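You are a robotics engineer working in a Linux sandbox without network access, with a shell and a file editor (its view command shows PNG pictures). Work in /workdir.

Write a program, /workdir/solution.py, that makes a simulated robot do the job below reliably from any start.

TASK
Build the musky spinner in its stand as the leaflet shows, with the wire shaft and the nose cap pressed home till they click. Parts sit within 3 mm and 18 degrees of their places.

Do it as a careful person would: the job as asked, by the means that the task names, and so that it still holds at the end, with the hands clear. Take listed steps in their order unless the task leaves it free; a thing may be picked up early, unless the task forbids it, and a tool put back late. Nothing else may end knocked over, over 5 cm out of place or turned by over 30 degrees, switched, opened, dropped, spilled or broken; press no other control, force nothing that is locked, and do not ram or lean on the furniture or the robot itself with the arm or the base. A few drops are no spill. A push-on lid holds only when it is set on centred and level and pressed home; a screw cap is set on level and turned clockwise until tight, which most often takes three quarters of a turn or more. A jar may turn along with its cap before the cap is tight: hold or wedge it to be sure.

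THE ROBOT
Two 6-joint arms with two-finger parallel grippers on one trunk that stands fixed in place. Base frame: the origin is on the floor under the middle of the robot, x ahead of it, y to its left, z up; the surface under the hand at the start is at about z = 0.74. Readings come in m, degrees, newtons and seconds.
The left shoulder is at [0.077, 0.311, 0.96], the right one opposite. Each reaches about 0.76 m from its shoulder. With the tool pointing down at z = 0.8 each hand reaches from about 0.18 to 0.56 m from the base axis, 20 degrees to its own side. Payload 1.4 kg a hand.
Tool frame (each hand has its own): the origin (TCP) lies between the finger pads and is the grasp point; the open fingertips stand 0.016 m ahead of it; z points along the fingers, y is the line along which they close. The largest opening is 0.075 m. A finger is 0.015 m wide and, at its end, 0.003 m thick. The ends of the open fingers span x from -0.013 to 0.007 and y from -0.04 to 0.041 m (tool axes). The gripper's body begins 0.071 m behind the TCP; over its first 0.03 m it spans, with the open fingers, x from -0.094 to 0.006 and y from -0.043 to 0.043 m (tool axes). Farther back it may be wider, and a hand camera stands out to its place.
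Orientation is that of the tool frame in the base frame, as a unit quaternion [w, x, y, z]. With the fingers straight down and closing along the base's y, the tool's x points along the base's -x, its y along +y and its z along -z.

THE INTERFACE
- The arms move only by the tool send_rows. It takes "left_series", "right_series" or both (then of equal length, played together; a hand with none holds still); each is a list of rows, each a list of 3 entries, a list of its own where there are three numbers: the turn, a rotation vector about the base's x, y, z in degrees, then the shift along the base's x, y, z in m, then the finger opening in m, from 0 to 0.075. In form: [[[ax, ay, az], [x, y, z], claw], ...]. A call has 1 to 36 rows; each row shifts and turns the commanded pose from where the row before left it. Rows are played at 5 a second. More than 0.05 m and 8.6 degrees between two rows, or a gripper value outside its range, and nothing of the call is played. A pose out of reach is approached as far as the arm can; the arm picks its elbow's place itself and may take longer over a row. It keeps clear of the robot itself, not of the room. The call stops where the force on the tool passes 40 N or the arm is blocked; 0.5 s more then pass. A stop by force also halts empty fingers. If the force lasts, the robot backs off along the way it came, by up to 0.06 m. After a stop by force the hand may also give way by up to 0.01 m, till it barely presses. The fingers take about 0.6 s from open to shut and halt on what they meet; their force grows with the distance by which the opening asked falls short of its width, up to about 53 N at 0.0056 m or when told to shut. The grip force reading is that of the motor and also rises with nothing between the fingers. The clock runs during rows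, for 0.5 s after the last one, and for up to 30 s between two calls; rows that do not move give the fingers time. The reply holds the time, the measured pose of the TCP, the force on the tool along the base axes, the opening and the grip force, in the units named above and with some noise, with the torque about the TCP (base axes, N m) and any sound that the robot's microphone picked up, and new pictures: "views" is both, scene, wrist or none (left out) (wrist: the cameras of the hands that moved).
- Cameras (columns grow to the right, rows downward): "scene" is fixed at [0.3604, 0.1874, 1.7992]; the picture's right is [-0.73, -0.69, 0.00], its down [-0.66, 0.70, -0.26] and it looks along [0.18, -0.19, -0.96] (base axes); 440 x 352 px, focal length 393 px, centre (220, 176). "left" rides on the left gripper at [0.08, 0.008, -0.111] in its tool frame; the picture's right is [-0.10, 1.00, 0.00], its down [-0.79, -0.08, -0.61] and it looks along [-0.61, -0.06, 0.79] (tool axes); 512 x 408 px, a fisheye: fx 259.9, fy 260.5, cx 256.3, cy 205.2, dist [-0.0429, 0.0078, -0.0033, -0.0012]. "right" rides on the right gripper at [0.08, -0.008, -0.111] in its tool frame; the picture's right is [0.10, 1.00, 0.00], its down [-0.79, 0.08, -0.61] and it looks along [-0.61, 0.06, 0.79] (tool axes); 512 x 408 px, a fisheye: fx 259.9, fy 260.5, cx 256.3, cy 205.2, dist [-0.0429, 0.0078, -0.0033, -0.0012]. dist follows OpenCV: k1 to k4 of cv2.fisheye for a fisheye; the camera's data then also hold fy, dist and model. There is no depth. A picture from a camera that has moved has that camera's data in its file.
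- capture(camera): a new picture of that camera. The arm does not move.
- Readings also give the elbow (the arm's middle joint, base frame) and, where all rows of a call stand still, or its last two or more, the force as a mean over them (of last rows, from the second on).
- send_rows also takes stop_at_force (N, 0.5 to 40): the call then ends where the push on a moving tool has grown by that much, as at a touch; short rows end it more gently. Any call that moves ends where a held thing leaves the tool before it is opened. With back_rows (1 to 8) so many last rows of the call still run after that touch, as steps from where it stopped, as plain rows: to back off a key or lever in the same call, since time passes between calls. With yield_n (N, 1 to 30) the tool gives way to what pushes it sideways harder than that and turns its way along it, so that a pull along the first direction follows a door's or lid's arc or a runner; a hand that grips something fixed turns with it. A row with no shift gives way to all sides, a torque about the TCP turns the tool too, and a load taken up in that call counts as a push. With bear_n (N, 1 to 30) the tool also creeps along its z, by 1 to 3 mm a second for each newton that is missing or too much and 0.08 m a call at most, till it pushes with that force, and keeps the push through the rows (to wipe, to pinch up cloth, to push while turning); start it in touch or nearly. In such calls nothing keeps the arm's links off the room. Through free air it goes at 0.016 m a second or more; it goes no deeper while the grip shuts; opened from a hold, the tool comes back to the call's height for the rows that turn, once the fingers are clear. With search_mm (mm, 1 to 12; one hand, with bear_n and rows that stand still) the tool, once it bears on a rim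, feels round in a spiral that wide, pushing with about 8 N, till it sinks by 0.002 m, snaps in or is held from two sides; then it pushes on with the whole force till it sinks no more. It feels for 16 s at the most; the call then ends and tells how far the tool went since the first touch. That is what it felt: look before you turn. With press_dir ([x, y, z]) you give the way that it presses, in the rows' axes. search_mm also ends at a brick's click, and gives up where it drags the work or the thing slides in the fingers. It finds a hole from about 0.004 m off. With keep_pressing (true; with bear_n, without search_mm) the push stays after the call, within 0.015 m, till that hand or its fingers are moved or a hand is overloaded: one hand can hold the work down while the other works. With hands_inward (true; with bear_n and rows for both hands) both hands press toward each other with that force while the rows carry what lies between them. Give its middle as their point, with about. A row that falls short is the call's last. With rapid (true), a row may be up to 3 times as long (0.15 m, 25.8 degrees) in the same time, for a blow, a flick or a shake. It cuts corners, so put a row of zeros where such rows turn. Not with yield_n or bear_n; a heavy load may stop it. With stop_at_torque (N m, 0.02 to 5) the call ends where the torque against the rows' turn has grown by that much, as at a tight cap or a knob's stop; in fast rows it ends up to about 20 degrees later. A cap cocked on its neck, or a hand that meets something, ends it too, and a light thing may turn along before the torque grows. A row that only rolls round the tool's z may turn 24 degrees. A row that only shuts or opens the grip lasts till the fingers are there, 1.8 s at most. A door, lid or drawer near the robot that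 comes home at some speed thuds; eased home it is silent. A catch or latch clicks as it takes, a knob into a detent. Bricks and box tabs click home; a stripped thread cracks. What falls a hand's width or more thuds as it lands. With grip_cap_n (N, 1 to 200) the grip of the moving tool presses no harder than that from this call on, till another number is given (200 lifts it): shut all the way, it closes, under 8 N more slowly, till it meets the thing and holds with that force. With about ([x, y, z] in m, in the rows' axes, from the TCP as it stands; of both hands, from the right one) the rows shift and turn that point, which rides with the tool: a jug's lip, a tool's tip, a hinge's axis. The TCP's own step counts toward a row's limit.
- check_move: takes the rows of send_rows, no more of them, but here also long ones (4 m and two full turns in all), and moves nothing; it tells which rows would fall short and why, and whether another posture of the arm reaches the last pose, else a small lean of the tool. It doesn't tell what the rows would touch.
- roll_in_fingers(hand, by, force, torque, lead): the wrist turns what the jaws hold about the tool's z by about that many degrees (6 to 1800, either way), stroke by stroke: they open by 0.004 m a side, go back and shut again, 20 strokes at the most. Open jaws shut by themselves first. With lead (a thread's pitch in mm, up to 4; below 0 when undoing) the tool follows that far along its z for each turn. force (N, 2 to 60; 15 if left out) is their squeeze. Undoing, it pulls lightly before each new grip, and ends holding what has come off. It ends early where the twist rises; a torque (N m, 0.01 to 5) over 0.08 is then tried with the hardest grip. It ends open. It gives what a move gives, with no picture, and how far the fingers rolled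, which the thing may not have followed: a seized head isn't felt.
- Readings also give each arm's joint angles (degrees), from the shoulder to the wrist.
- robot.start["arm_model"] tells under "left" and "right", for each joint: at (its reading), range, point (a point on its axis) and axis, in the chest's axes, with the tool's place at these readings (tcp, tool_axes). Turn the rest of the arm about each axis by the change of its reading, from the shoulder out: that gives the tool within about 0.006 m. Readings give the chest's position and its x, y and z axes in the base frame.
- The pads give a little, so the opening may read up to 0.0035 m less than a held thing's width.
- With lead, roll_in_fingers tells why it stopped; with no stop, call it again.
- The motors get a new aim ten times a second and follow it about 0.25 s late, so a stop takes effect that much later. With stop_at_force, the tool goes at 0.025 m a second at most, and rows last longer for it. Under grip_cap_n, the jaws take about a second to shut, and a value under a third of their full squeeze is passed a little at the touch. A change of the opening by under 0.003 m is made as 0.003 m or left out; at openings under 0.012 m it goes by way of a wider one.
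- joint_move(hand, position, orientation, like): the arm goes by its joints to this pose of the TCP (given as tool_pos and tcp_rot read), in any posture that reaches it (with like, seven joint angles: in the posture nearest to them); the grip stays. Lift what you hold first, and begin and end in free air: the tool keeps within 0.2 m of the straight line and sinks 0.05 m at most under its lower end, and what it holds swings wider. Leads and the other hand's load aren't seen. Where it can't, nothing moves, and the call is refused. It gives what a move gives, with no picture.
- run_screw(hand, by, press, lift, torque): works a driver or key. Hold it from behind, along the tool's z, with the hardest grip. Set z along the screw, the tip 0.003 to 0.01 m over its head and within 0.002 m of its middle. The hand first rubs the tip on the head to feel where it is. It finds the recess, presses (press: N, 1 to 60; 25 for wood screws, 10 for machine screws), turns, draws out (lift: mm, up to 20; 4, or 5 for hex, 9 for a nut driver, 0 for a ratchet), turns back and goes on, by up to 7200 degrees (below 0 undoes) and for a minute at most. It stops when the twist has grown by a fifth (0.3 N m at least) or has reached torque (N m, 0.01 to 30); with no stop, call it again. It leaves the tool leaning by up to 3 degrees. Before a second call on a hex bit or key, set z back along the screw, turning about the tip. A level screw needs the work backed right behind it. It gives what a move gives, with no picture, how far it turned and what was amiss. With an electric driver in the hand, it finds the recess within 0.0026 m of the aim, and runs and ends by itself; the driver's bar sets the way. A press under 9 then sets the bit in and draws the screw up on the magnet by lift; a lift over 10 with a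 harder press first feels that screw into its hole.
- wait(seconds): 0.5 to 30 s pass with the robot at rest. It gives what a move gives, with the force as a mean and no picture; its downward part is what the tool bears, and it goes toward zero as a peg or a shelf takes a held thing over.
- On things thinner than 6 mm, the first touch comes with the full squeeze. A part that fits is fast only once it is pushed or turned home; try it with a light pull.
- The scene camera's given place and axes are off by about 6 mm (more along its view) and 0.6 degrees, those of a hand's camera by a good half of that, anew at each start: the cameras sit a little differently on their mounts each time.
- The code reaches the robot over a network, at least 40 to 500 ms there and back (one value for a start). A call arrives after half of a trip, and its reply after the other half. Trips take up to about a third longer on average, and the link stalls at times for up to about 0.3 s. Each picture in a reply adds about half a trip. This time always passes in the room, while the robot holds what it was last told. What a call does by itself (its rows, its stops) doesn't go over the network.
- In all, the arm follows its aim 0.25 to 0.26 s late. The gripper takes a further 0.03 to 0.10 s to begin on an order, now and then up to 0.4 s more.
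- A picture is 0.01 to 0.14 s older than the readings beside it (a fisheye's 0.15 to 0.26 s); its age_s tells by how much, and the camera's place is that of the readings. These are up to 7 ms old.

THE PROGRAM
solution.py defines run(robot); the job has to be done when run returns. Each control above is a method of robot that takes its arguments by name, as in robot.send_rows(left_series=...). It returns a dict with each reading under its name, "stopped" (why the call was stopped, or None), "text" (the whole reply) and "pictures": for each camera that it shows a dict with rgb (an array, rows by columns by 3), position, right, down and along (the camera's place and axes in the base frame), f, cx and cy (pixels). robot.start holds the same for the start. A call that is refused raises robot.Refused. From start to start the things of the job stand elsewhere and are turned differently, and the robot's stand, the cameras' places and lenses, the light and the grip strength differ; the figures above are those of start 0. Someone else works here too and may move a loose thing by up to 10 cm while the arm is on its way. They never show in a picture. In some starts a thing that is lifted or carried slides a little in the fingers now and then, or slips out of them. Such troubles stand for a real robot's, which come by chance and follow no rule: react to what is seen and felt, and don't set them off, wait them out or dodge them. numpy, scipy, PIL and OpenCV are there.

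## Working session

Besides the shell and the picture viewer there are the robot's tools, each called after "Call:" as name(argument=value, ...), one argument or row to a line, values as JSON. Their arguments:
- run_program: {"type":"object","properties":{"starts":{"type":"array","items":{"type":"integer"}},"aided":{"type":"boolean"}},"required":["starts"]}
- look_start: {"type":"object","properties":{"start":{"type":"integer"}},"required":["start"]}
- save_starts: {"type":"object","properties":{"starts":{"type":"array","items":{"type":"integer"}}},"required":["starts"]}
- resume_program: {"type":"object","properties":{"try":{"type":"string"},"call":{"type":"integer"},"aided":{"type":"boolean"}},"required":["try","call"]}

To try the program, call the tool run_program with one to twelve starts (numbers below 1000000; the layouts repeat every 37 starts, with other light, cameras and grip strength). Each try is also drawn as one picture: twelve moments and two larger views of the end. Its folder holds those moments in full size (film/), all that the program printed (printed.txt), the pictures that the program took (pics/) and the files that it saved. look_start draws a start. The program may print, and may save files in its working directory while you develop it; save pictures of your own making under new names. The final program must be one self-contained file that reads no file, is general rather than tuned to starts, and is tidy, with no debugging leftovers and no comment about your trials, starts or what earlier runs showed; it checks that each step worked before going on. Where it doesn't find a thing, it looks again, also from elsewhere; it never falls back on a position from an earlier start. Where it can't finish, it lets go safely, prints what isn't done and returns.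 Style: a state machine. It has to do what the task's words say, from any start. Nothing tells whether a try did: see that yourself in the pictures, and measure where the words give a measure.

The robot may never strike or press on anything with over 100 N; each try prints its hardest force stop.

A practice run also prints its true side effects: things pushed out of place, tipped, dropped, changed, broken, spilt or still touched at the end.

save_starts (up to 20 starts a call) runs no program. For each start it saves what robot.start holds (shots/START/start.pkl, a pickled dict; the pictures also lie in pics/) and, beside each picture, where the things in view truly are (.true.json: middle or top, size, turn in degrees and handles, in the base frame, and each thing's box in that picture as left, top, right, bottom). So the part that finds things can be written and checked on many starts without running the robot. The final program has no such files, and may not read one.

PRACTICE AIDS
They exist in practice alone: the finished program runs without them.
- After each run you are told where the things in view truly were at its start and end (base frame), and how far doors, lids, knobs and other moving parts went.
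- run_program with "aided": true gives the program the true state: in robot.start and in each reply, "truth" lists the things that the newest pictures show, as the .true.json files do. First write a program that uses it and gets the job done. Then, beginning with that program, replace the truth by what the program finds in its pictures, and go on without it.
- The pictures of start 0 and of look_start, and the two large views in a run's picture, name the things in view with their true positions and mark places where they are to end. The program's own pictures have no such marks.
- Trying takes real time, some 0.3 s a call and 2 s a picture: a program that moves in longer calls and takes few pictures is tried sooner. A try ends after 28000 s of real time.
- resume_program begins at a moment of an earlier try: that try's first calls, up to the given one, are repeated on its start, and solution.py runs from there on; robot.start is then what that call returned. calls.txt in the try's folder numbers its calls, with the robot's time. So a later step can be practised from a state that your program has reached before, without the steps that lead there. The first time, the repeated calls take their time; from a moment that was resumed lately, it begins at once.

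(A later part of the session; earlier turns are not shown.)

Call:
run_program(
  starts=[200,201,202,203,204,205,206,207,208,209,210,211],
)

```text
start 200: the program ran to its end; ended at 1404 s after 648 calls; force stops 0; side effects: none; picture: runs/044_start200/film.png
truly, at the start (base frame, m): wire stand middle [0.547, 0.132, 0.78], turned 135.0 degrees; silicone skirt middle [0.463, 0.385, 0.773], turned -71.0 degrees; bullet weight middle [0.392, 0.275, 0.774], turned -91.0 degrees; glass bead middle [0.377, 0.015, 0.769], turned -91.0 degrees; brass body middle [0.414, 0.345, 0.776], turned -91.0 degrees; glass bead middle [0.376, -0.055, 0.769], turned -91.0 degrees; large twin spoon middle [0.549, -0.115, 0.775], turned -154.0 degrees; glass bead middle [0.447, 0.014, 0.769], turned -91.0 degrees; glass bead middle [0.446, -0.056, 0.769], turned -91.0 degrees; small twin spoon middle [0.539, 0.028, 0.76], turned -46.0 degrees; wire shaft middle [0.572, 0.267, 0.865], turned -91.0 degrees; nose cap middle [0.473, 0.284, 0.776], turned -91.0 degrees; spinner kit board middle [0.48, 0.143, 0.77], turned -91.0 degrees; folded teal t-shirt middle [0.482, -0.302, 0.792], turned -90.0 degrees; folded teal t-shirt middle [0.487, -0.307, 0.771], turned -89.0 degrees; folded teal t-shirt middle [0.489, -0.303, 0.75], turned -91.0 degrees
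truly, at the end (base frame, m): wire stand middle [0.397, 0.088, 0.78], turned 136.0 degrees; silicone skirt middle [0.398, 0.088, 0.847], turned -99.0 degrees; bullet weight middle [0.397, 0.088, 0.882], turned -93.0 degrees; glass bead middle [0.397, 0.088, 0.899], turned -79.0 degrees; brass body middle [0.397, 0.089, 0.918], turned -169.0 degrees; glass bead middle [0.397, 0.088, 0.937], turned -60.0 degrees; large twin spoon middle [0.397, 0.089, 0.932], turned 89.0 degrees; glass bead middle [0.397, 0.088, 0.964], turned -92.0 degrees; glass bead middle [0.397, 0.089, 0.976], turned -63.0 degrees; small twin spoon middle [0.397, 0.089, 0.977], turned -89.0 degrees; wire shaft middle [0.397, 0.088, 0.903], turned -179.0 degrees; nose cap middle [0.397, 0.088, 1.015], turned -82.0 degrees; folded teal t-shirt middle [0.482, -0.302, 0.792], turned -90.0 degrees; folded teal t-shirt middle [0.487, -0.307, 0.771], turned -89.0 degrees; folded teal t-shirt middle [0.489, -0.303, 0.75], turned -91.0 degrees; teal t-shirt middle [0.476, 0.564, 0.779], its own corners (two of the hem, then the upper outer ends) [[0.471, 0.483, 0.746], [0.453, 0.559, 0.745], [0.574, 0.581, 0.745], [0.403, 0.503, 0.747]], the middle of its top edge [0.529, 0.656, 0.746], 17% lying open
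offer: stopped in row 8 (left hand): the held thing left the tool; the commanded pose is now the measured one
The spinner is built.

start 201: the program ran to its end; ended at 1374 s after 620 calls; force stops 0; side effects: none; picture: runs/044_start201/film.png
truly, at the start (base frame, m): wire stand middle [0.481, -0.046, 0.78], turned 127.0 degrees; silicone skirt middle [0.394, 0.134, 0.773], turned -70.0 degrees; bullet weight middle [0.456, 0.099, 0.774], turned -88.0 degrees; glass bead middle [0.454, -0.161, 0.769], turned -88.0 degrees; brass body middle [0.473, 0.17, 0.776], turned -88.0 degrees; glass bead middle [0.457, -0.231, 0.769], turned -88.0 degrees; large twin spoon middle [0.406, -0.201, 0.775], turned -105.0 degrees; glass bead middle [0.524, -0.159, 0.769], turned -88.0 degrees; glass bead middle [0.527, -0.228, 0.769], turned -88.0 degrees; small twin spoon middle [0.732, -0.008, 0.753], turned -51.0 degrees; wire shaft middle [0.636, 0.1, 0.865], turned -88.0 degrees; nose cap middle [0.535, 0.112, 0.776], turned -88.0 degrees; spinner kit board middle [0.55, -0.028, 0.77], turned -88.0 degrees; folded teal t-shirt middle [0.532, -0.452, 0.792], turned -90.0 degrees; folded teal t-shirt middle [0.536, -0.457, 0.771], turned -89.0 degrees; folded teal t-shirt middle [0.539, -0.453, 0.75], turned -91.0 degrees
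truly, at the end (base frame, m): wire stand middle [0.434, 0.002, 0.78], turned 135.0 degrees; silicone skirt middle [0.434, 0.002, 0.847], turned -73.0 degrees; bullet weight middle [0.434, 0.002, 0.882], turned -72.0 degrees; glass bead middle [0.434, 0.002, 0.899], turned -23.0 degrees; brass body middle [0.435, 0.001, 0.918], turned -138.0 degrees; glass bead middle [0.434, 0.002, 0.937], turned -72.0 degrees; large twin spoon middle [0.435, 0.002, 0.932], turned -89.0 degrees; glass bead middle [0.434, 0.002, 0.964], turned -48.0 degrees; glass bead middle [0.434, 0.002, 0.976], turned -31.0 degrees; small twin spoon middle [0.434, 0.002, 0.977], turned -90.0 degrees; wire shaft middle [0.434, 0.002, 0.903], turned -83.0 degrees; nose cap middle [0.434, 0.002, 1.015], turned -92.0 degrees; folded teal t-shirt middle [0.532, -0.452, 0.792], turned -90.0 degrees; teal t-shirt middle [0.526, 0.414, 0.779], its own corners (two of the hem, then the upper outer ends) [[0.521, 0.333, 0.746], [0.503, 0.409, 0.745], [0.624, 0.43, 0.745], [0.453, 0.353, 0.747]], the middle of its top edge [0.579, 0.505, 0.746], 17% lying open; folded teal t-shirt middle [0.536, -0.457, 0.771], turned -89.0 degrees; shallow basket middle [0.536, 0.405, 0.78], turned 0.0 degrees
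choose: the large twin spoon is not where it was
The spinner is built.

start 202: the program ran to its end; ended at 1419 s after 583 calls; force stops 0; side effects: none; picture: runs/044_start202/film.png
truly, at the start (base frame, m): wire stand middle [0.55, 0.156, 0.78], turned -153.0 degrees; silicone skirt middle [0.474, 0.324, 0.773], turned -98.0 degrees; bullet weight middle [0.388, 0.265, 0.774], turned -89.0 degrees; glass bead middle [0.381, 0.005, 0.769], turned -89.0 degrees; brass body middle [0.408, 0.335, 0.776], turned -89.0 degrees; glass bead middle [0.382, -0.065, 0.769], turned -89.0 degrees; large twin spoon middle [0.352, 0.18, 0.775], turned 163.0 degrees; glass bead middle [0.451, 0.006, 0.769], turned -89.0 degrees; glass bead middle [0.452, -0.064, 0.769], turned -89.0 degrees; small twin spoon middle [0.662, 0.284, 0.755], turned 62.0 degrees; wire shaft middle [0.568, 0.262, 0.865], turned -89.0 degrees; nose cap middle [0.468, 0.276, 0.776], turned -89.0 degrees; spinner kit board middle [0.48, 0.136, 0.77], turned -89.0 degrees; folded teal t-shirt middle [0.482, -0.302, 0.792], turned -90.0 degrees; teal t-shirt middle [0.476, 0.564, 0.779], its own corners (two of the hem, then the upper outer ends) [[0.471, 0.483, 0.746], [0.453, 0.559, 0.745], [0.574, 0.581, 0.745], [0.403, 0.503, 0.747]], the middle of its top edge [0.529, 0.656, 0.746], 17% lying open; shallow basket middle [0.486, 0.555, 0.78], turned 0.0 degrees
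truly, at the end (base frame, m): wire stand middle [0.397, 0.078, 0.78], turned -153.0 degrees; silicone skirt middle [0.396, 0.078, 0.847], turned -97.0 degrees; bullet weight middle [0.396, 0.077, 0.882], turned -89.0 degrees; glass bead middle [0.397, 0.078, 0.899], turned -61.0 degrees; brass body middle [0.397, 0.077, 0.918], turned -179.0 degrees; glass bead middle [0.397, 0.078, 0.937], turned -51.0 degrees; large twin spoon middle [0.397, 0.077, 0.932], turned -89.0 degrees; glass bead middle [0.397, 0.077, 0.964], turned -94.0 degrees; glass bead middle [0.396, 0.078, 0.976], turned -51.0 degrees; small twin spoon middle [0.396, 0.078, 0.977], turned -87.0 degrees; wire shaft middle [0.397, 0.078, 0.903], turned -122.0 degrees; nose cap middle [0.397, 0.078, 1.015], turned -81.0 degrees; folded teal t-shirt middle [0.482, -0.302, 0.792], turned -90.0 degrees; folded teal t-shirt middle [0.487, -0.307, 0.771], turned -89.0 degrees; folded teal t-shirt middle [0.489, -0.303, 0.75], turned -91.0 degrees; teal t-shirt middle [0.476, 0.564, 0.779], its own corners (two of the hem, then the upper outer ends) [[0.471, 0.483, 0.746], [0.453, 0.559, 0.745], [0.574, 0.581, 0.745], [0.403, 0.503, 0.747]], the middle of its top edge [0.529, 0.656, 0.746], 17% lying open
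The spinner is built.

start 203: the program ran to its end; ended at 1352 s after 584 calls; force stops 0; side effects: none; picture: runs/044_start203/film.png
truly, at the start (base frame, m): wire stand middle [0.309, 0.111, 0.78], turned 12.0 degrees; silicone skirt middle [0.382, 0.403, 0.773], turned -108.0 degrees; bullet weight middle [0.315, 0.271, 0.774], turned -91.0 degrees; glass bead middle [0.3, 0.012, 0.769], turned -91.0 degrees; brass body middle [0.336, 0.341, 0.776], turned -91.0 degrees; glass bead middle [0.299, -0.058, 0.769], turned -91.0 degrees; large twin spoon middle [0.522, -0.075, 0.775], turned 45.0 degrees; glass bead middle [0.37, 0.01, 0.769], turned -91.0 degrees; glass bead middle [0.369, -0.06, 0.769], turned -91.0 degrees; small twin spoon middle [0.43, 0.158, 0.76], turned -91.0 degrees; wire shaft middle [0.495, 0.263, 0.865], turned -91.0 degrees; nose cap middle [0.395, 0.28, 0.776], turned -91.0 degrees; spinner kit board middle [0.403, 0.14, 0.77], turned -91.0 degrees; folded teal t-shirt middle [0.382, -0.302, 0.792], turned -90.0 degrees; folded teal t-shirt middle [0.387, -0.307, 0.771], turned -89.0 degrees; folded teal t-shirt middle [0.389, -0.303, 0.75], turned -91.0 degrees
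truly, at the end (base frame, m): wire stand middle [0.369, 0.091, 0.78], turned 12.0 degrees; silicone skirt middle [0.369, 0.091, 0.847], turned 141.0 degrees; bullet weight middle [0.369, 0.092, 0.882], turned -113.0 degrees; glass bead middle [0.37, 0.091, 0.899], turned -53.0 degrees; large twin spoon middle [0.369, 0.091, 0.932], turned -91.0 degrees; small twin spoon middle [0.369, 0.091, 0.977], turned 91.0 degrees; wire shaft middle [0.369, 0.091, 0.903], turned 160.0 degrees; nose cap middle [0.369, 0.091, 1.015], turned -83.0 degrees; folded teal t-shirt middle [0.382, -0.302, 0.792], turned -90.0 degrees; folded teal t-shirt middle [0.387, -0.307, 0.771], turned -89.0 degrees; folded teal t-shirt middle [0.389, -0.303, 0.75], turned -91.0 degrees; teal t-shirt middle [0.376, 0.564, 0.779], its own corners (two of the hem, then the upper outer ends) [[0.371, 0.483, 0.746], [0.353, 0.559, 0.745], [0.474, 0.581, 0.745], [0.303, 0.503, 0.747]], the middle of its top edge [0.429, 0.656, 0.746], 17% lying open; shallow basket middle [0.386, 0.555, 0.78], turned 0.0 degrees; spinner kit board middle [0.402, 0.14, 0.77], turned -91.0 degrees; spinner leaflet middle [0.704, 0.175, 0.873], turned -88.0 degrees
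The spinner is built.

start 204: the program ran to its end; ended at 1236 s after 563 calls; force stops 0; side effects: none; picture: runs/044_start204/film.png
truly, at the start (base frame, m): wire stand middle [0.506, 0.076, 0.78], turned -88.0 degrees; silicone skirt middle [0.375, 0.25, 0.773], turned 150.0 degrees; bullet weight middle [0.401, 0.201, 0.774], turned -88.0 degrees; glass bead middle [0.402, -0.059, 0.769], turned -88.0 degrees; brass body middle [0.418, 0.272, 0.776], turned -88.0 degrees; glass bead middle [0.405, -0.129, 0.769], turned -88.0 degrees; large twin spoon middle [0.577, -0.109, 0.775], turned 3.0 degrees; glass bead middle [0.472, -0.056, 0.769], turned -88.0 degrees; glass bead middle [0.475, -0.126, 0.769], turned -88.0 degrees; small twin spoon middle [0.446, 0.022, 0.76], turned 12.0 degrees; wire shaft middle [0.581, 0.204, 0.865], turned -88.0 degrees; nose cap middle [0.48, 0.215, 0.776], turned -88.0 degrees; teal t-shirt middle [0.476, 0.514, 0.779], its own corners (two of the hem, then the upper outer ends) [[0.471, 0.433, 0.746], [0.453, 0.509, 0.745], [0.574, 0.531, 0.745], [0.403, 0.453, 0.747]], the middle of its top edge [0.529, 0.606, 0.746], 17% lying open; shallow basket middle [0.486, 0.505, 0.78], turned 0.0 degrees; folded teal t-shirt middle [0.482, -0.352, 0.792], turned -90.0 degrees; folded teal t-shirt middle [0.487, -0.357, 0.771], turned -89.0 degrees
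truly, at the end (base frame, m): wire stand middle [0.383, 0.024, 0.78], turned -85.0 degrees; silicone skirt middle [0.384, 0.024, 0.847], turned 145.0 degrees; bullet weight middle [0.383, 0.024, 0.882], turned -99.0 degrees; glass bead middle [0.383, 0.023, 0.899], turned -64.0 degrees; brass body middle [0.384, 0.024, 0.918], turned -167.0 degrees; glass bead middle [0.383, 0.023, 0.937], turned -35.0 degrees; large twin spoon middle [0.384, 0.024, 0.932], turned -88.0 degrees; glass bead middle [0.383, 0.024, 0.964], turned -74.0 degrees; glass bead middle [0.383, 0.024, 0.976], turned -59.0 degrees; small twin spoon middle [0.383, 0.024, 0.977], turned -85.0 degrees; wire shaft middle [0.383, 0.024, 0.903], turned -118.0 degrees; nose cap middle [0.383, 0.024, 1.015], turned -90.0 degrees; folded teal t-shirt middle [0.482, -0.352, 0.792], turned -90.0 degrees; folded teal t-shirt middle [0.487, -0.357, 0.771], turned -89.0 degrees; teal t-shirt middle [0.476, 0.514, 0.779], its own corners (two of the hem, then the upper outer ends) [[0.471, 0.433, 0.746], [0.453, 0.509, 0.745], [0.574, 0.531, 0.745], [0.403, 0.453, 0.747]], the middle of its top edge [0.529, 0.606, 0.746], 17% lying open; folded teal t-shirt middle [0.489, -0.353, 0.75], turned -91.0 degrees
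The spinner is built.

start 205: the program ran to its end; ended at 1410 s after 633 calls; force stops 0; side effects: none; picture: runs/044_start205/film.png
truly, at the start (base frame, m): wire stand middle [0.41, 0.168, 0.78], turned -31.0 degrees; silicone skirt middle [0.336, 0.346, 0.773], turned -105.0 degrees; bullet weight middle [0.404, 0.272, 0.774], turned -89.0 degrees; glass bead middle [0.397, 0.012, 0.769], turned -89.0 degrees; brass body middle [0.423, 0.342, 0.776], turned -89.0 degrees; glass bead middle [0.398, -0.058, 0.769], turned -89.0 degrees; large twin spoon middle [0.625, -0.086, 0.775], turned -16.0 degrees; glass bead middle [0.468, -0.058, 0.769], turned -89.0 degrees; small twin spoon middle [0.515, 0.076, 0.76], turned -121.0 degrees; wire shaft middle [0.584, 0.269, 0.865], turned -89.0 degrees; nose cap middle [0.484, 0.283, 0.776], turned -89.0 degrees; spinner kit board middle [0.496, 0.143, 0.77], turned -89.0 degrees; folded teal t-shirt middle [0.482, -0.302, 0.792], turned -90.0 degrees; folded teal t-shirt middle [0.487, -0.307, 0.771], turned -89.0 degrees; folded teal t-shirt middle [0.489, -0.303, 0.75], turned -91.0 degrees
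truly, at the end (base frame, m): wire stand middle [0.383, 0.097, 0.78], turned -27.0 degrees; silicone skirt middle [0.382, 0.097, 0.847], turned -104.0 degrees; bullet weight middle [0.383, 0.097, 0.882], turned -81.0 degrees; glass bead middle [0.383, 0.097, 0.899], turned -63.0 degrees; brass body middle [0.383, 0.097, 0.918], turned -158.0 degrees; glass bead middle [0.383, 0.097, 0.937], turned -39.0 degrees; large twin spoon middle [0.383, 0.097, 0.932], turned 92.0 degrees; glass bead middle [0.383, 0.097, 0.964], turned -79.0 degrees; glass bead middle [0.383, 0.098, 0.976], turned -61.0 degrees; small twin spoon middle [0.382, 0.097, 0.977], turned 94.0 degrees; wire shaft middle [0.383, 0.097, 0.903], turned -119.0 degrees; nose cap middle [0.383, 0.097, 1.015], turned -80.0 degrees; folded teal t-shirt middle [0.482, -0.302, 0.792], turned -90.0 degrees; folded teal t-shirt middle [0.487, -0.307, 0.771], turned -89.0 degrees; folded teal t-shirt middle [0.489, -0.303, 0.75], turned -91.0 degrees; teal t-shirt middle [0.476, 0.564, 0.779], its own corners (two of the hem, then the upper outer ends) [[0.471, 0.483, 0.746], [0.453, 0.559, 0.745], [0.574, 0.581, 0.745], [0.403, 0.503, 0.747]], the middle of its top edge [0.529, 0.656, 0.746], 17% lying open
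The spinner is built.

start 206: the program ran to its end; ended at 1664 s after 674 calls; force stops 0; side effects: none; picture: runs/044_start206/film.png
truly, at the start (base frame, m): wire stand middle [0.504, 0.089, 0.78], turned 98.0 degrees; silicone skirt middle [0.602, 0.379, 0.773], turned 17.0 degrees; bullet weight middle [0.406, 0.255, 0.774], turned -90.0 degrees; glass bead middle [0.396, -0.005, 0.769], turned -90.0 degrees; brass body middle [0.426, 0.325, 0.776], turned -90.0 degrees; glass bead middle [0.396, -0.075, 0.769], turned -90.0 degrees; large twin spoon middle [0.664, -0.13, 0.77], turned 116.0 degrees; glass bead middle [0.466, -0.005, 0.769], turned -90.0 degrees; glass bead middle [0.466, -0.075, 0.769], turned -90.0 degrees; small twin spoon middle [0.47, 0.199, 0.76], turned -85.0 degrees; wire shaft middle [0.586, 0.25, 0.865], turned -90.0 degrees; nose cap middle [0.486, 0.265, 0.776], turned -90.0 degrees; teal t-shirt middle [0.476, 0.564, 0.779], its own corners (two of the hem, then the upper outer ends) [[0.471, 0.483, 0.746], [0.453, 0.559, 0.745], [0.574, 0.581, 0.745], [0.403, 0.503, 0.747]], the middle of its top edge [0.529, 0.656, 0.746], 17% lying open; shallow basket middle [0.486, 0.555, 0.78], turned 0.0 degrees; folded teal t-shirt middle [0.482, -0.302, 0.792], turned -90.0 degrees; folded teal t-shirt middle [0.487, -0.307, 0.771], turned -89.0 degrees
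truly, at the end (base frame, m): wire stand middle [0.388, 0.077, 0.78], turned 92.0 degrees; silicone skirt middle [0.389, 0.077, 0.847], turned -22.0 degrees; bullet weight middle [0.388, 0.077, 0.882], turned -96.0 degrees; glass bead middle [0.388, 0.078, 0.899], turned -51.0 degrees; brass body middle [0.388, 0.078, 0.918], turned -98.0 degrees; glass bead middle [0.389, 0.077, 0.937], turned -40.0 degrees; large twin spoon middle [0.388, 0.077, 0.932], turned -90.0 degrees; glass bead middle [0.388, 0.078, 0.964], turned -65.0 degrees; glass bead middle [0.388, 0.077, 0.976], turned -61.0 degrees; small twin spoon middle [0.388, 0.077, 0.977], turned -89.0 degrees; wire shaft middle [0.388, 0.077, 0.903], turned -121.0 degrees; nose cap middle [0.388, 0.077, 1.015], turned -91.0 degrees; folded teal t-shirt middle [0.482, -0.302, 0.792], turned -90.0 degrees; folded teal t-shirt middle [0.487, -0.307, 0.771], turned -89.0 degrees; folded teal t-shirt middle [0.489, -0.303, 0.75], turned -91.0 degrees; teal t-shirt middle [0.476, 0.564, 0.779], its own corners (two of the hem, then the upper outer ends) [[0.471, 0.483, 0.746], [0.453, 0.559, 0.745], [0.574, 0.581, 0.745], [0.403, 0.503, 0.747]], the middle of its top edge [0.529, 0.656, 0.746], 17% lying open
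The spinner is built.

start 207: the program ran to its end; ended at 1232 s after 556 calls; force stops 0; side effects: none; picture: runs/044_start207/film.png
truly, at the start (base frame, m): wire stand middle [0.511, 0.163, 0.78], turned -169.0 degrees; silicone skirt middle [0.331, 0.403, 0.773], turned -78.0 degrees; bullet weight middle [0.308, 0.267, 0.774], turned -89.0 degrees; glass bead middle [0.304, 0.007, 0.769], turned -89.0 degrees; brass body middle [0.326, 0.338, 0.776], turned -89.0 degrees; glass bead middle [0.305, -0.063, 0.769], turned -89.0 degrees; large twin spoon middle [0.236, 0.176, 0.759], turned -162.0 degrees; glass bead middle [0.374, 0.009, 0.769], turned -89.0 degrees; glass bead middle [0.375, -0.061, 0.769], turned -89.0 degrees; small twin spoon middle [0.423, 0.168, 0.76], turned -129.0 degrees; wire shaft middle [0.488, 0.266, 0.865], turned -89.0 degrees; nose cap middle [0.387, 0.279, 0.776], turned -89.0 degrees; spinner kit board middle [0.401, 0.139, 0.77], turned -89.0 degrees; folded teal t-shirt middle [0.382, -0.302, 0.792], turned -90.0 degrees; folded teal t-shirt middle [0.387, -0.307, 0.771], turned -89.0 degrees; folded teal t-shirt middle [0.389, -0.303, 0.75], turned -91.0 degrees
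truly, at the end (base frame, m): wire stand middle [0.389, 0.084, 0.78], turned -176.0 degrees; silicone skirt middle [0.389, 0.084, 0.847], turned 166.0 degrees; bullet weight middle [0.389, 0.083, 0.882], turned -154.0 degrees; large twin spoon middle [0.389, 0.084, 0.932], turned 92.0 degrees; small twin spoon middle [0.389, 0.084, 0.977], turned -89.0 degrees; wire shaft middle [0.389, 0.084, 0.903], turned -107.0 degrees; nose cap middle [0.389, 0.084, 1.015], turned -89.0 degrees; folded teal t-shirt middle [0.382, -0.302, 0.792], turned -90.0 degrees; folded teal t-shirt middle [0.387, -0.307, 0.771], turned -89.0 degrees; folded teal t-shirt middle [0.389, -0.303, 0.75], turned -91.0 degrees; teal t-shirt middle [0.376, 0.564, 0.779], its own corners (two of the hem, then the upper outer ends) [[0.371, 0.483, 0.746], [0.353, 0.559, 0.745], [0.474, 0.581, 0.745], [0.303, 0.503, 0.747]], the middle of its top edge [0.429, 0.656, 0.746], 17% lying open; shallow basket middle [0.386, 0.555, 0.78], turned 0.0 degrees; spinner kit board middle [0.401, 0.139, 0.77], turned -89.0 degrees; spinner leaflet middle [0.727, 0.151, 0.873], turned -98.0 degrees
The spinner is built.

start 208: the program ran to its end; ended at 1286 s after 578 calls; force stops 0; side effects: none; picture: runs/044_start208/film.png
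truly, at the start (base frame, m): wire stand middle [0.484, 0.103, 0.78], turned 153.0 degrees; silicone skirt middle [0.307, 0.329, 0.773], turned -34.0 degrees; bullet weight middle [0.341, 0.262, 0.774], turned -90.0 degrees; glass bead middle [0.332, 0.002, 0.769], turned -90.0 degrees; brass body middle [0.361, 0.332, 0.776], turned -90.0 degrees; glass bead middle [0.333, -0.068, 0.769], turned -90.0 degrees; large twin spoon middle [0.544, -0.111, 0.763], turned -49.0 degrees; glass bead middle [0.402, 0.002, 0.769], turned -90.0 degrees; glass bead middle [0.403, -0.068, 0.769], turned -90.0 degrees; small twin spoon middle [0.554, 0.297, 0.76], turned -131.0 degrees; wire shaft middle [0.521, 0.258, 0.865], turned -90.0 degrees; nose cap middle [0.421, 0.272, 0.776], turned -90.0 degrees; spinner kit board middle [0.432, 0.132, 0.77], turned -90.0 degrees; folded teal t-shirt middle [0.432, -0.302, 0.792], turned -90.0 degrees; folded teal t-shirt middle [0.436, -0.307, 0.771], turned -89.0 degrees; folded teal t-shirt middle [0.439, -0.303, 0.75], turned -91.0 degrees
truly, at the end (base frame, m): wire stand middle [0.378, 0.085, 0.78], turned 152.0 degrees; silicone skirt middle [0.378, 0.085, 0.847], turned -60.0 degrees; bullet weight middle [0.377, 0.085, 0.882], turned -88.0 degrees; glass bead middle [0.378, 0.084, 0.899], turned -80.0 degrees; brass body middle [0.377, 0.085, 0.918], turned 163.0 degrees; glass bead middle [0.378, 0.085, 0.937], turned -52.0 degrees; large twin spoon middle [0.378, 0.085, 0.932], turned 91.0 degrees; glass bead middle [0.378, 0.085, 0.964], turned -79.0 degrees; glass bead middle [0.377, 0.085, 0.976], turned -63.0 degrees; small twin spoon middle [0.378, 0.085, 0.977], turned 91.0 degrees; wire shaft middle [0.378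, 0.085, 0.903], turned -121.0 degrees; nose cap middle [0.378, 0.085, 1.015], turned -81.0 degrees; folded teal t-shirt middle [0.432, -0.302, 0.792], turned -90.0 degrees; folded teal t-shirt middle [0.436, -0.307, 0.771], turned -89.0 degrees; folded teal t-shirt middle [0.439, -0.303, 0.75], turned -91.0 degrees; teal t-shirt middle [0.426, 0.564, 0.779], its own corners (two of the hem, then the upper outer ends) [[0.421, 0.483, 0.746], [0.403, 0.559, 0.745], [0.524, 0.58, 0.745], [0.353, 0.503, 0.747]], the middle of its top edge [0.479, 0.655, 0.746], 17% lying open
The spinner is built.

start 209: the program ran to its end; ended at 1234 s after 601 calls; force stops 0; side effects: none; picture: runs/044_start209/film.png
truly, at the start (base frame, m): wire stand middle [0.431, 0.125, 0.78], turned 81.0 degrees; silicone skirt middle [0.442, 0.38, 0.773], turned -123.0 degrees; bullet weight middle [0.398, 0.259, 0.774], turned -90.0 degrees; glass bead middle [0.389, -0.001, 0.769], turned -90.0 degrees; brass body middle [0.418, 0.329, 0.776], turned -90.0 degrees; glass bead middle [0.389, -0.071, 0.769], turned -90.0 degrees; large twin spoon middle [0.537, -0.092, 0.775], turned 29.0 degrees; glass bead middle [0.459, -0.001, 0.769], turned -90.0 degrees; glass bead middle [0.459, -0.071, 0.769], turned -90.0 degrees; small twin spoon middle [0.596, 0.083, 0.76], turned 134.0 degrees; wire shaft middle [0.578, 0.254, 0.865], turned -90.0 degrees; nose cap middle [0.478, 0.269, 0.776], turned -90.0 degrees; teal t-shirt middle [0.476, 0.564, 0.779], its own corners (two of the hem, then the upper outer ends) [[0.471, 0.483, 0.746], [0.453, 0.559, 0.745], [0.574, 0.58, 0.745], [0.403, 0.503, 0.747]], the middle of its top edge [0.529, 0.655, 0.746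], 17% lying open; folded teal t-shirt middle [0.482, -0.302, 0.792], turned -90.0 degrees; shallow basket middle [0.486, 0.555, 0.78], turned 0.0 degrees; folded teal t-shirt middle [0.486, -0.307, 0.771], turned -89.0 degrees
truly, at the end (base frame, m): wire stand middle [0.391, 0.08, 0.78], turned 80.0 degrees; silicone skirt middle [0.391, 0.08, 0.847], turned -163.0 degrees; bullet weight middle [0.391, 0.079, 0.882], turned -105.0 degrees; glass bead middle [0.391, 0.079, 0.899], turned -63.0 degrees; brass body middle [0.39, 0.08, 0.918], turned 175.0 degrees; glass bead middle [0.39, 0.08, 0.937], turned -39.0 degrees; large twin spoon middle [0.39, 0.08, 0.932], turned -90.0 degrees; glass bead middle [0.39, 0.079, 0.964], turned -78.0 degrees; glass bead middle [0.391, 0.08, 0.976], turned -56.0 degrees; small twin spoon middle [0.391, 0.08, 0.977], turned -90.0 degrees; wire shaft middle [0.391, 0.08, 0.903], turned -148.0 degrees; nose cap middle [0.391, 0.08, 1.015], turned -80.0 degrees; folded teal t-shirt middle [0.482, -0.302, 0.792], turned -90.0 degrees; folded teal t-shirt middle [0.486, -0.307, 0.771], turned -89.0 degrees; folded teal t-shirt middle [0.489, -0.303, 0.75], turned -91.0 degrees; teal t-shirt middle [0.476, 0.564, 0.779], its own corners (two of the hem, then the upper outer ends) [[0.471, 0.483, 0.746], [0.453, 0.559, 0.745], [0.574, 0.58, 0.745], [0.403, 0.503, 0.747]], the middle of its top edge [0.529, 0.655, 0.746], 17% lying open
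choose: the large twin spoon is not where it was
The spinner is built.

start 210: the program ran to its end; ended at 1373 s after 582 calls; force stops 0; side effects: none; picture: runs/044_start210/film.png
truly, at the start (base frame, m): wire stand middle [0.364, 0.142, 0.78], turned 16.0 degrees; silicone skirt middle [0.272, 0.355, 0.773], turned -160.0 degrees; bullet weight middle [0.303, 0.253, 0.774], turned -90.0 degrees; glass bead middle [0.294, -0.007, 0.769], turned -90.0 degrees; brass body middle [0.323, 0.323, 0.776], turned -90.0 degrees; glass bead middle [0.295, -0.077, 0.769], turned -90.0 degrees; large twin spoon middle [0.56, -0.088, 0.759], turned -178.0 degrees; glass bead middle [0.364, -0.007, 0.769], turned -90.0 degrees; glass bead middle [0.365, -0.077, 0.769], turned -90.0 degrees; small twin spoon middle [0.476, 0.174, 0.76], turned -120.0 degrees; wire shaft middle [0.483, 0.249, 0.865], turned -90.0 degrees; nose cap middle [0.383, 0.263, 0.776], turned -90.0 degrees; spinner kit board middle [0.394, 0.123, 0.77], turned -90.0 degrees; folded teal t-shirt middle [0.382, -0.302, 0.792], turned -90.0 degrees; folded teal t-shirt middle [0.386, -0.307, 0.771], turned -89.0 degrees; folded teal t-shirt middle [0.389, -0.303, 0.75], turned -91.0 degrees
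truly, at the end (base frame, m): wire stand middle [0.385, 0.07, 0.78], turned 18.0 degrees; silicone skirt middle [0.384, 0.07, 0.847], turned 165.0 degrees; bullet weight middle [0.385, 0.071, 0.882], turned -109.0 degrees; glass bead middle [0.385, 0.07, 0.899], turned -50.0 degrees; brass body middle [0.385, 0.07, 0.918], turned 177.0 degrees; glass bead middle [0.385, 0.07, 0.937], turned -62.0 degrees; large twin spoon middle [0.385, 0.07, 0.932], turned -90.0 degrees; glass bead middle [0.385, 0.07, 0.964], turned -79.0 degrees; glass bead middle [0.385, 0.07, 0.976], turned -67.0 degrees; small twin spoon middle [0.385, 0.07, 0.977], turned 92.0 degrees; wire shaft middle [0.385, 0.07, 0.903], turned -120.0 degrees; nose cap middle [0.385, 0.07, 1.015], turned -82.0 degrees; folded teal t-shirt middle [0.382, -0.302, 0.792], turned -90.0 degrees; folded teal t-shirt middle [0.386, -0.307, 0.771], turned -89.0 degrees; folded teal t-shirt middle [0.389, -0.303, 0.75], turned -91.0 degrees; teal t-shirt middle [0.376, 0.564, 0.779], its own corners (two of the hem, then the upper outer ends) [[0.371, 0.483, 0.746], [0.353, 0.559, 0.745], [0.474, 0.58, 0.745], [0.303, 0.503, 0.747]], the middle of its top edge [0.429, 0.655, 0.746], 17% lying open
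The spinner is built.

start 211: the program ran to its end; ended at 837 s after 409 calls; force stops 0; side effects: none; picture: runs/044_start211/film.png
truly, at the start (base frame, m): wire stand middle [0.504, 0.058, 0.78], turned -113.0 degrees; silicone skirt middle [0.525, 0.334, 0.773], turned -160.0 degrees; bullet weight middle [0.433, 0.221, 0.774], turned -90.0 degrees; glass bead middle [0.423, -0.039, 0.769], turned -90.0 degrees; brass body middle [0.453, 0.291, 0.776], turned -90.0 degrees; glass bead middle [0.423, -0.109, 0.769], turned -90.0 degrees; large twin spoon middle [0.546, -0.099, 0.775], turned 112.0 degrees; glass bead middle [0.493, -0.039, 0.769], turned -90.0 degrees; glass bead middle [0.493, -0.109, 0.769], turned -90.0 degrees; small twin spoon middle [0.597, 0.098, 0.76], turned 139.0 degrees; wire shaft middle [0.613, 0.217, 0.865], turned -90.0 degrees; nose cap middle [0.513, 0.231, 0.776], turned -90.0 degrees; folded teal t-shirt middle [0.532, -0.352, 0.792], turned -90.0 degrees; teal t-shirt middle [0.526, 0.514, 0.779], its own corners (two of the hem, then the upper outer ends) [[0.521, 0.434, 0.746], [0.503, 0.509, 0.745], [0.624, 0.531, 0.745], [0.453, 0.453, 0.747]], the middle of its top edge [0.579, 0.606, 0.746], 17% lying open; folded teal t-shirt middle [0.537, -0.357, 0.771], turned -89.0 degrees; folded teal t-shirt middle [0.539, -0.353, 0.75], turned -91.0 degrees
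truly, at the end (base frame, m): wire stand middle [0.408, 0.043, 0.78], turned -114.0 degrees; silicone skirt middle [0.408, 0.043, 0.847], turned 160.0 degrees; bullet weight middle [0.408, 0.044, 0.882], turned -152.0 degrees; glass bead middle [0.408, 0.044, 0.899], turned -73.0 degrees; brass body middle [0.408, 0.044, 0.918], turned -169.0 degrees; glass bead middle [0.408, 0.043, 0.937], turned -33.0 degrees; large twin spoon middle [0.477, -0.139, 0.763], turned 124.0 degrees; glass bead middle [0.493, -0.039, 0.769], turned -90.0 degrees; glass bead middle [0.494, -0.109, 0.769], turned -26.0 degrees; small twin spoon middle [0.597, 0.098, 0.76], turned 139.0 degrees; wire shaft middle [0.408, 0.043, 0.903], turned -140.0 degrees; nose cap middle [0.513, 0.231, 0.776], turned -90.0 degrees; folded teal t-shirt middle [0.532, -0.352, 0.792], turned -90.0 degrees; folded teal t-shirt middle [0.537, -0.357, 0.771], turned -89.0 degrees; folded teal t-shirt middle [0.539, -0.353, 0.75], turned -91.0 degrees; teal t-shirt middle [0.526, 0.514, 0.779], its own corners (two of the hem, then the upper outer ends) [[0.521, 0.434, 0.746], [0.503, 0.509, 0.745], [0.624, 0.531, 0.745], [0.453, 0.453, 0.747]], the middle of its top edge [0.579, 0.606, 0.746], 17% lying open
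set_down: something is in the way of the right hand
set_down: something is in the way of the right hand
set_down: something is in the way of the right hand
set_down: something is in the way of the right hand
set_down: something is in the way of the right hand
set_down: something is in the way of the right hand
set_down: something is in the way of the right hand
set_down: something is in the way of the right hand
Not done; still to be built in: large twin spoon, white bead, second red bead, small twin spoon, nose cap
```

```bash
cd /workdir && ls runs/044_start211 runs/044_start211/pics | head -20; ls runs/044_start211/pics | tail -12; tail -62 runs/044_start211/calls.txt | cut -c1-170
```

```text
runs/044_start211:
calls.txt
film
film.png
pics
printed.txt
solution.py

runs/044_start211/pics:
000_left.json
000_left.png
000_right.json
000_right.png
000_scene.json
000_scene.png
002_left.json
002_left.png
005_right.json
005_right.png
006_left.json
378_left.json
378_left.png
379_right.json
379_right.png
381_right.json
381_right.png
383_right.json
383_right.png
385_right.json
385_right.png
397_right.json
397_right.png
348 746.1 s send_rows
349 748.3 s send_rows
350 749.5 s send_rows
351 751.1 s send_rows
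352 753.7 s send_rows
353 754.1 s check_move
354 759.5 s send_rows
355 761.9 s send_rows
356 762.9 s send_rows
357 764.1 s send_rows
358 765.0 s send_rows
359 765.2 s check_move
360 766.8 s send_rows
361 769.0 s send_rows
362 770.0 s send_rows
363 771.2 s send_rows
364 772.1 s send_rows
365 772.4 s check_move
366 774.0 s send_rows
367 776.4 s send_rows
368 777.4 s send_rows
369 778.6 s send_rows
370 779.5 s send_rows
371 779.8 s check_move
372 781.4 s send_rows
373 783.6 s send_rows
374 784.5 s send_rows
375 785.7 s send_rows
376 786.7 s send_rows
377 786.9 s check_move
378 788.5 s send_rows
379 790.7 s send_rows
380 791.8 s send_rows
381 793.0 s send_rows
382 794.0 s send_rows
383 794.2 s check_move
384 795.8 s send_rows
385 798.0 s send_rows
386 799.0 s send_rows
387 800.1 s send_rows
388 801.1 s send_rows
389 801.3 s check_move
390 802.9 s send_rows
391 805.1 s send_rows
392 806.1 s send_rows
393 807.2 s send_rows
394 808.2 s send_rows
395 808.4 s check_move
396 810.0 s send_rows
397 812.2 s send_rows
398 813.1 s send_rows
399 814.3 s send_rows
400 814.8 s check_move
401 821.8 s send_rows
402 824.0 s send_rows
403 826.4 s send_rows
404 827.8 s send_rows
405 830.0 s send_rows
406 830.2 s check_move
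407 834.2 s send_rows
408 834.5 s check_move
409 837.5 s send_rows
```

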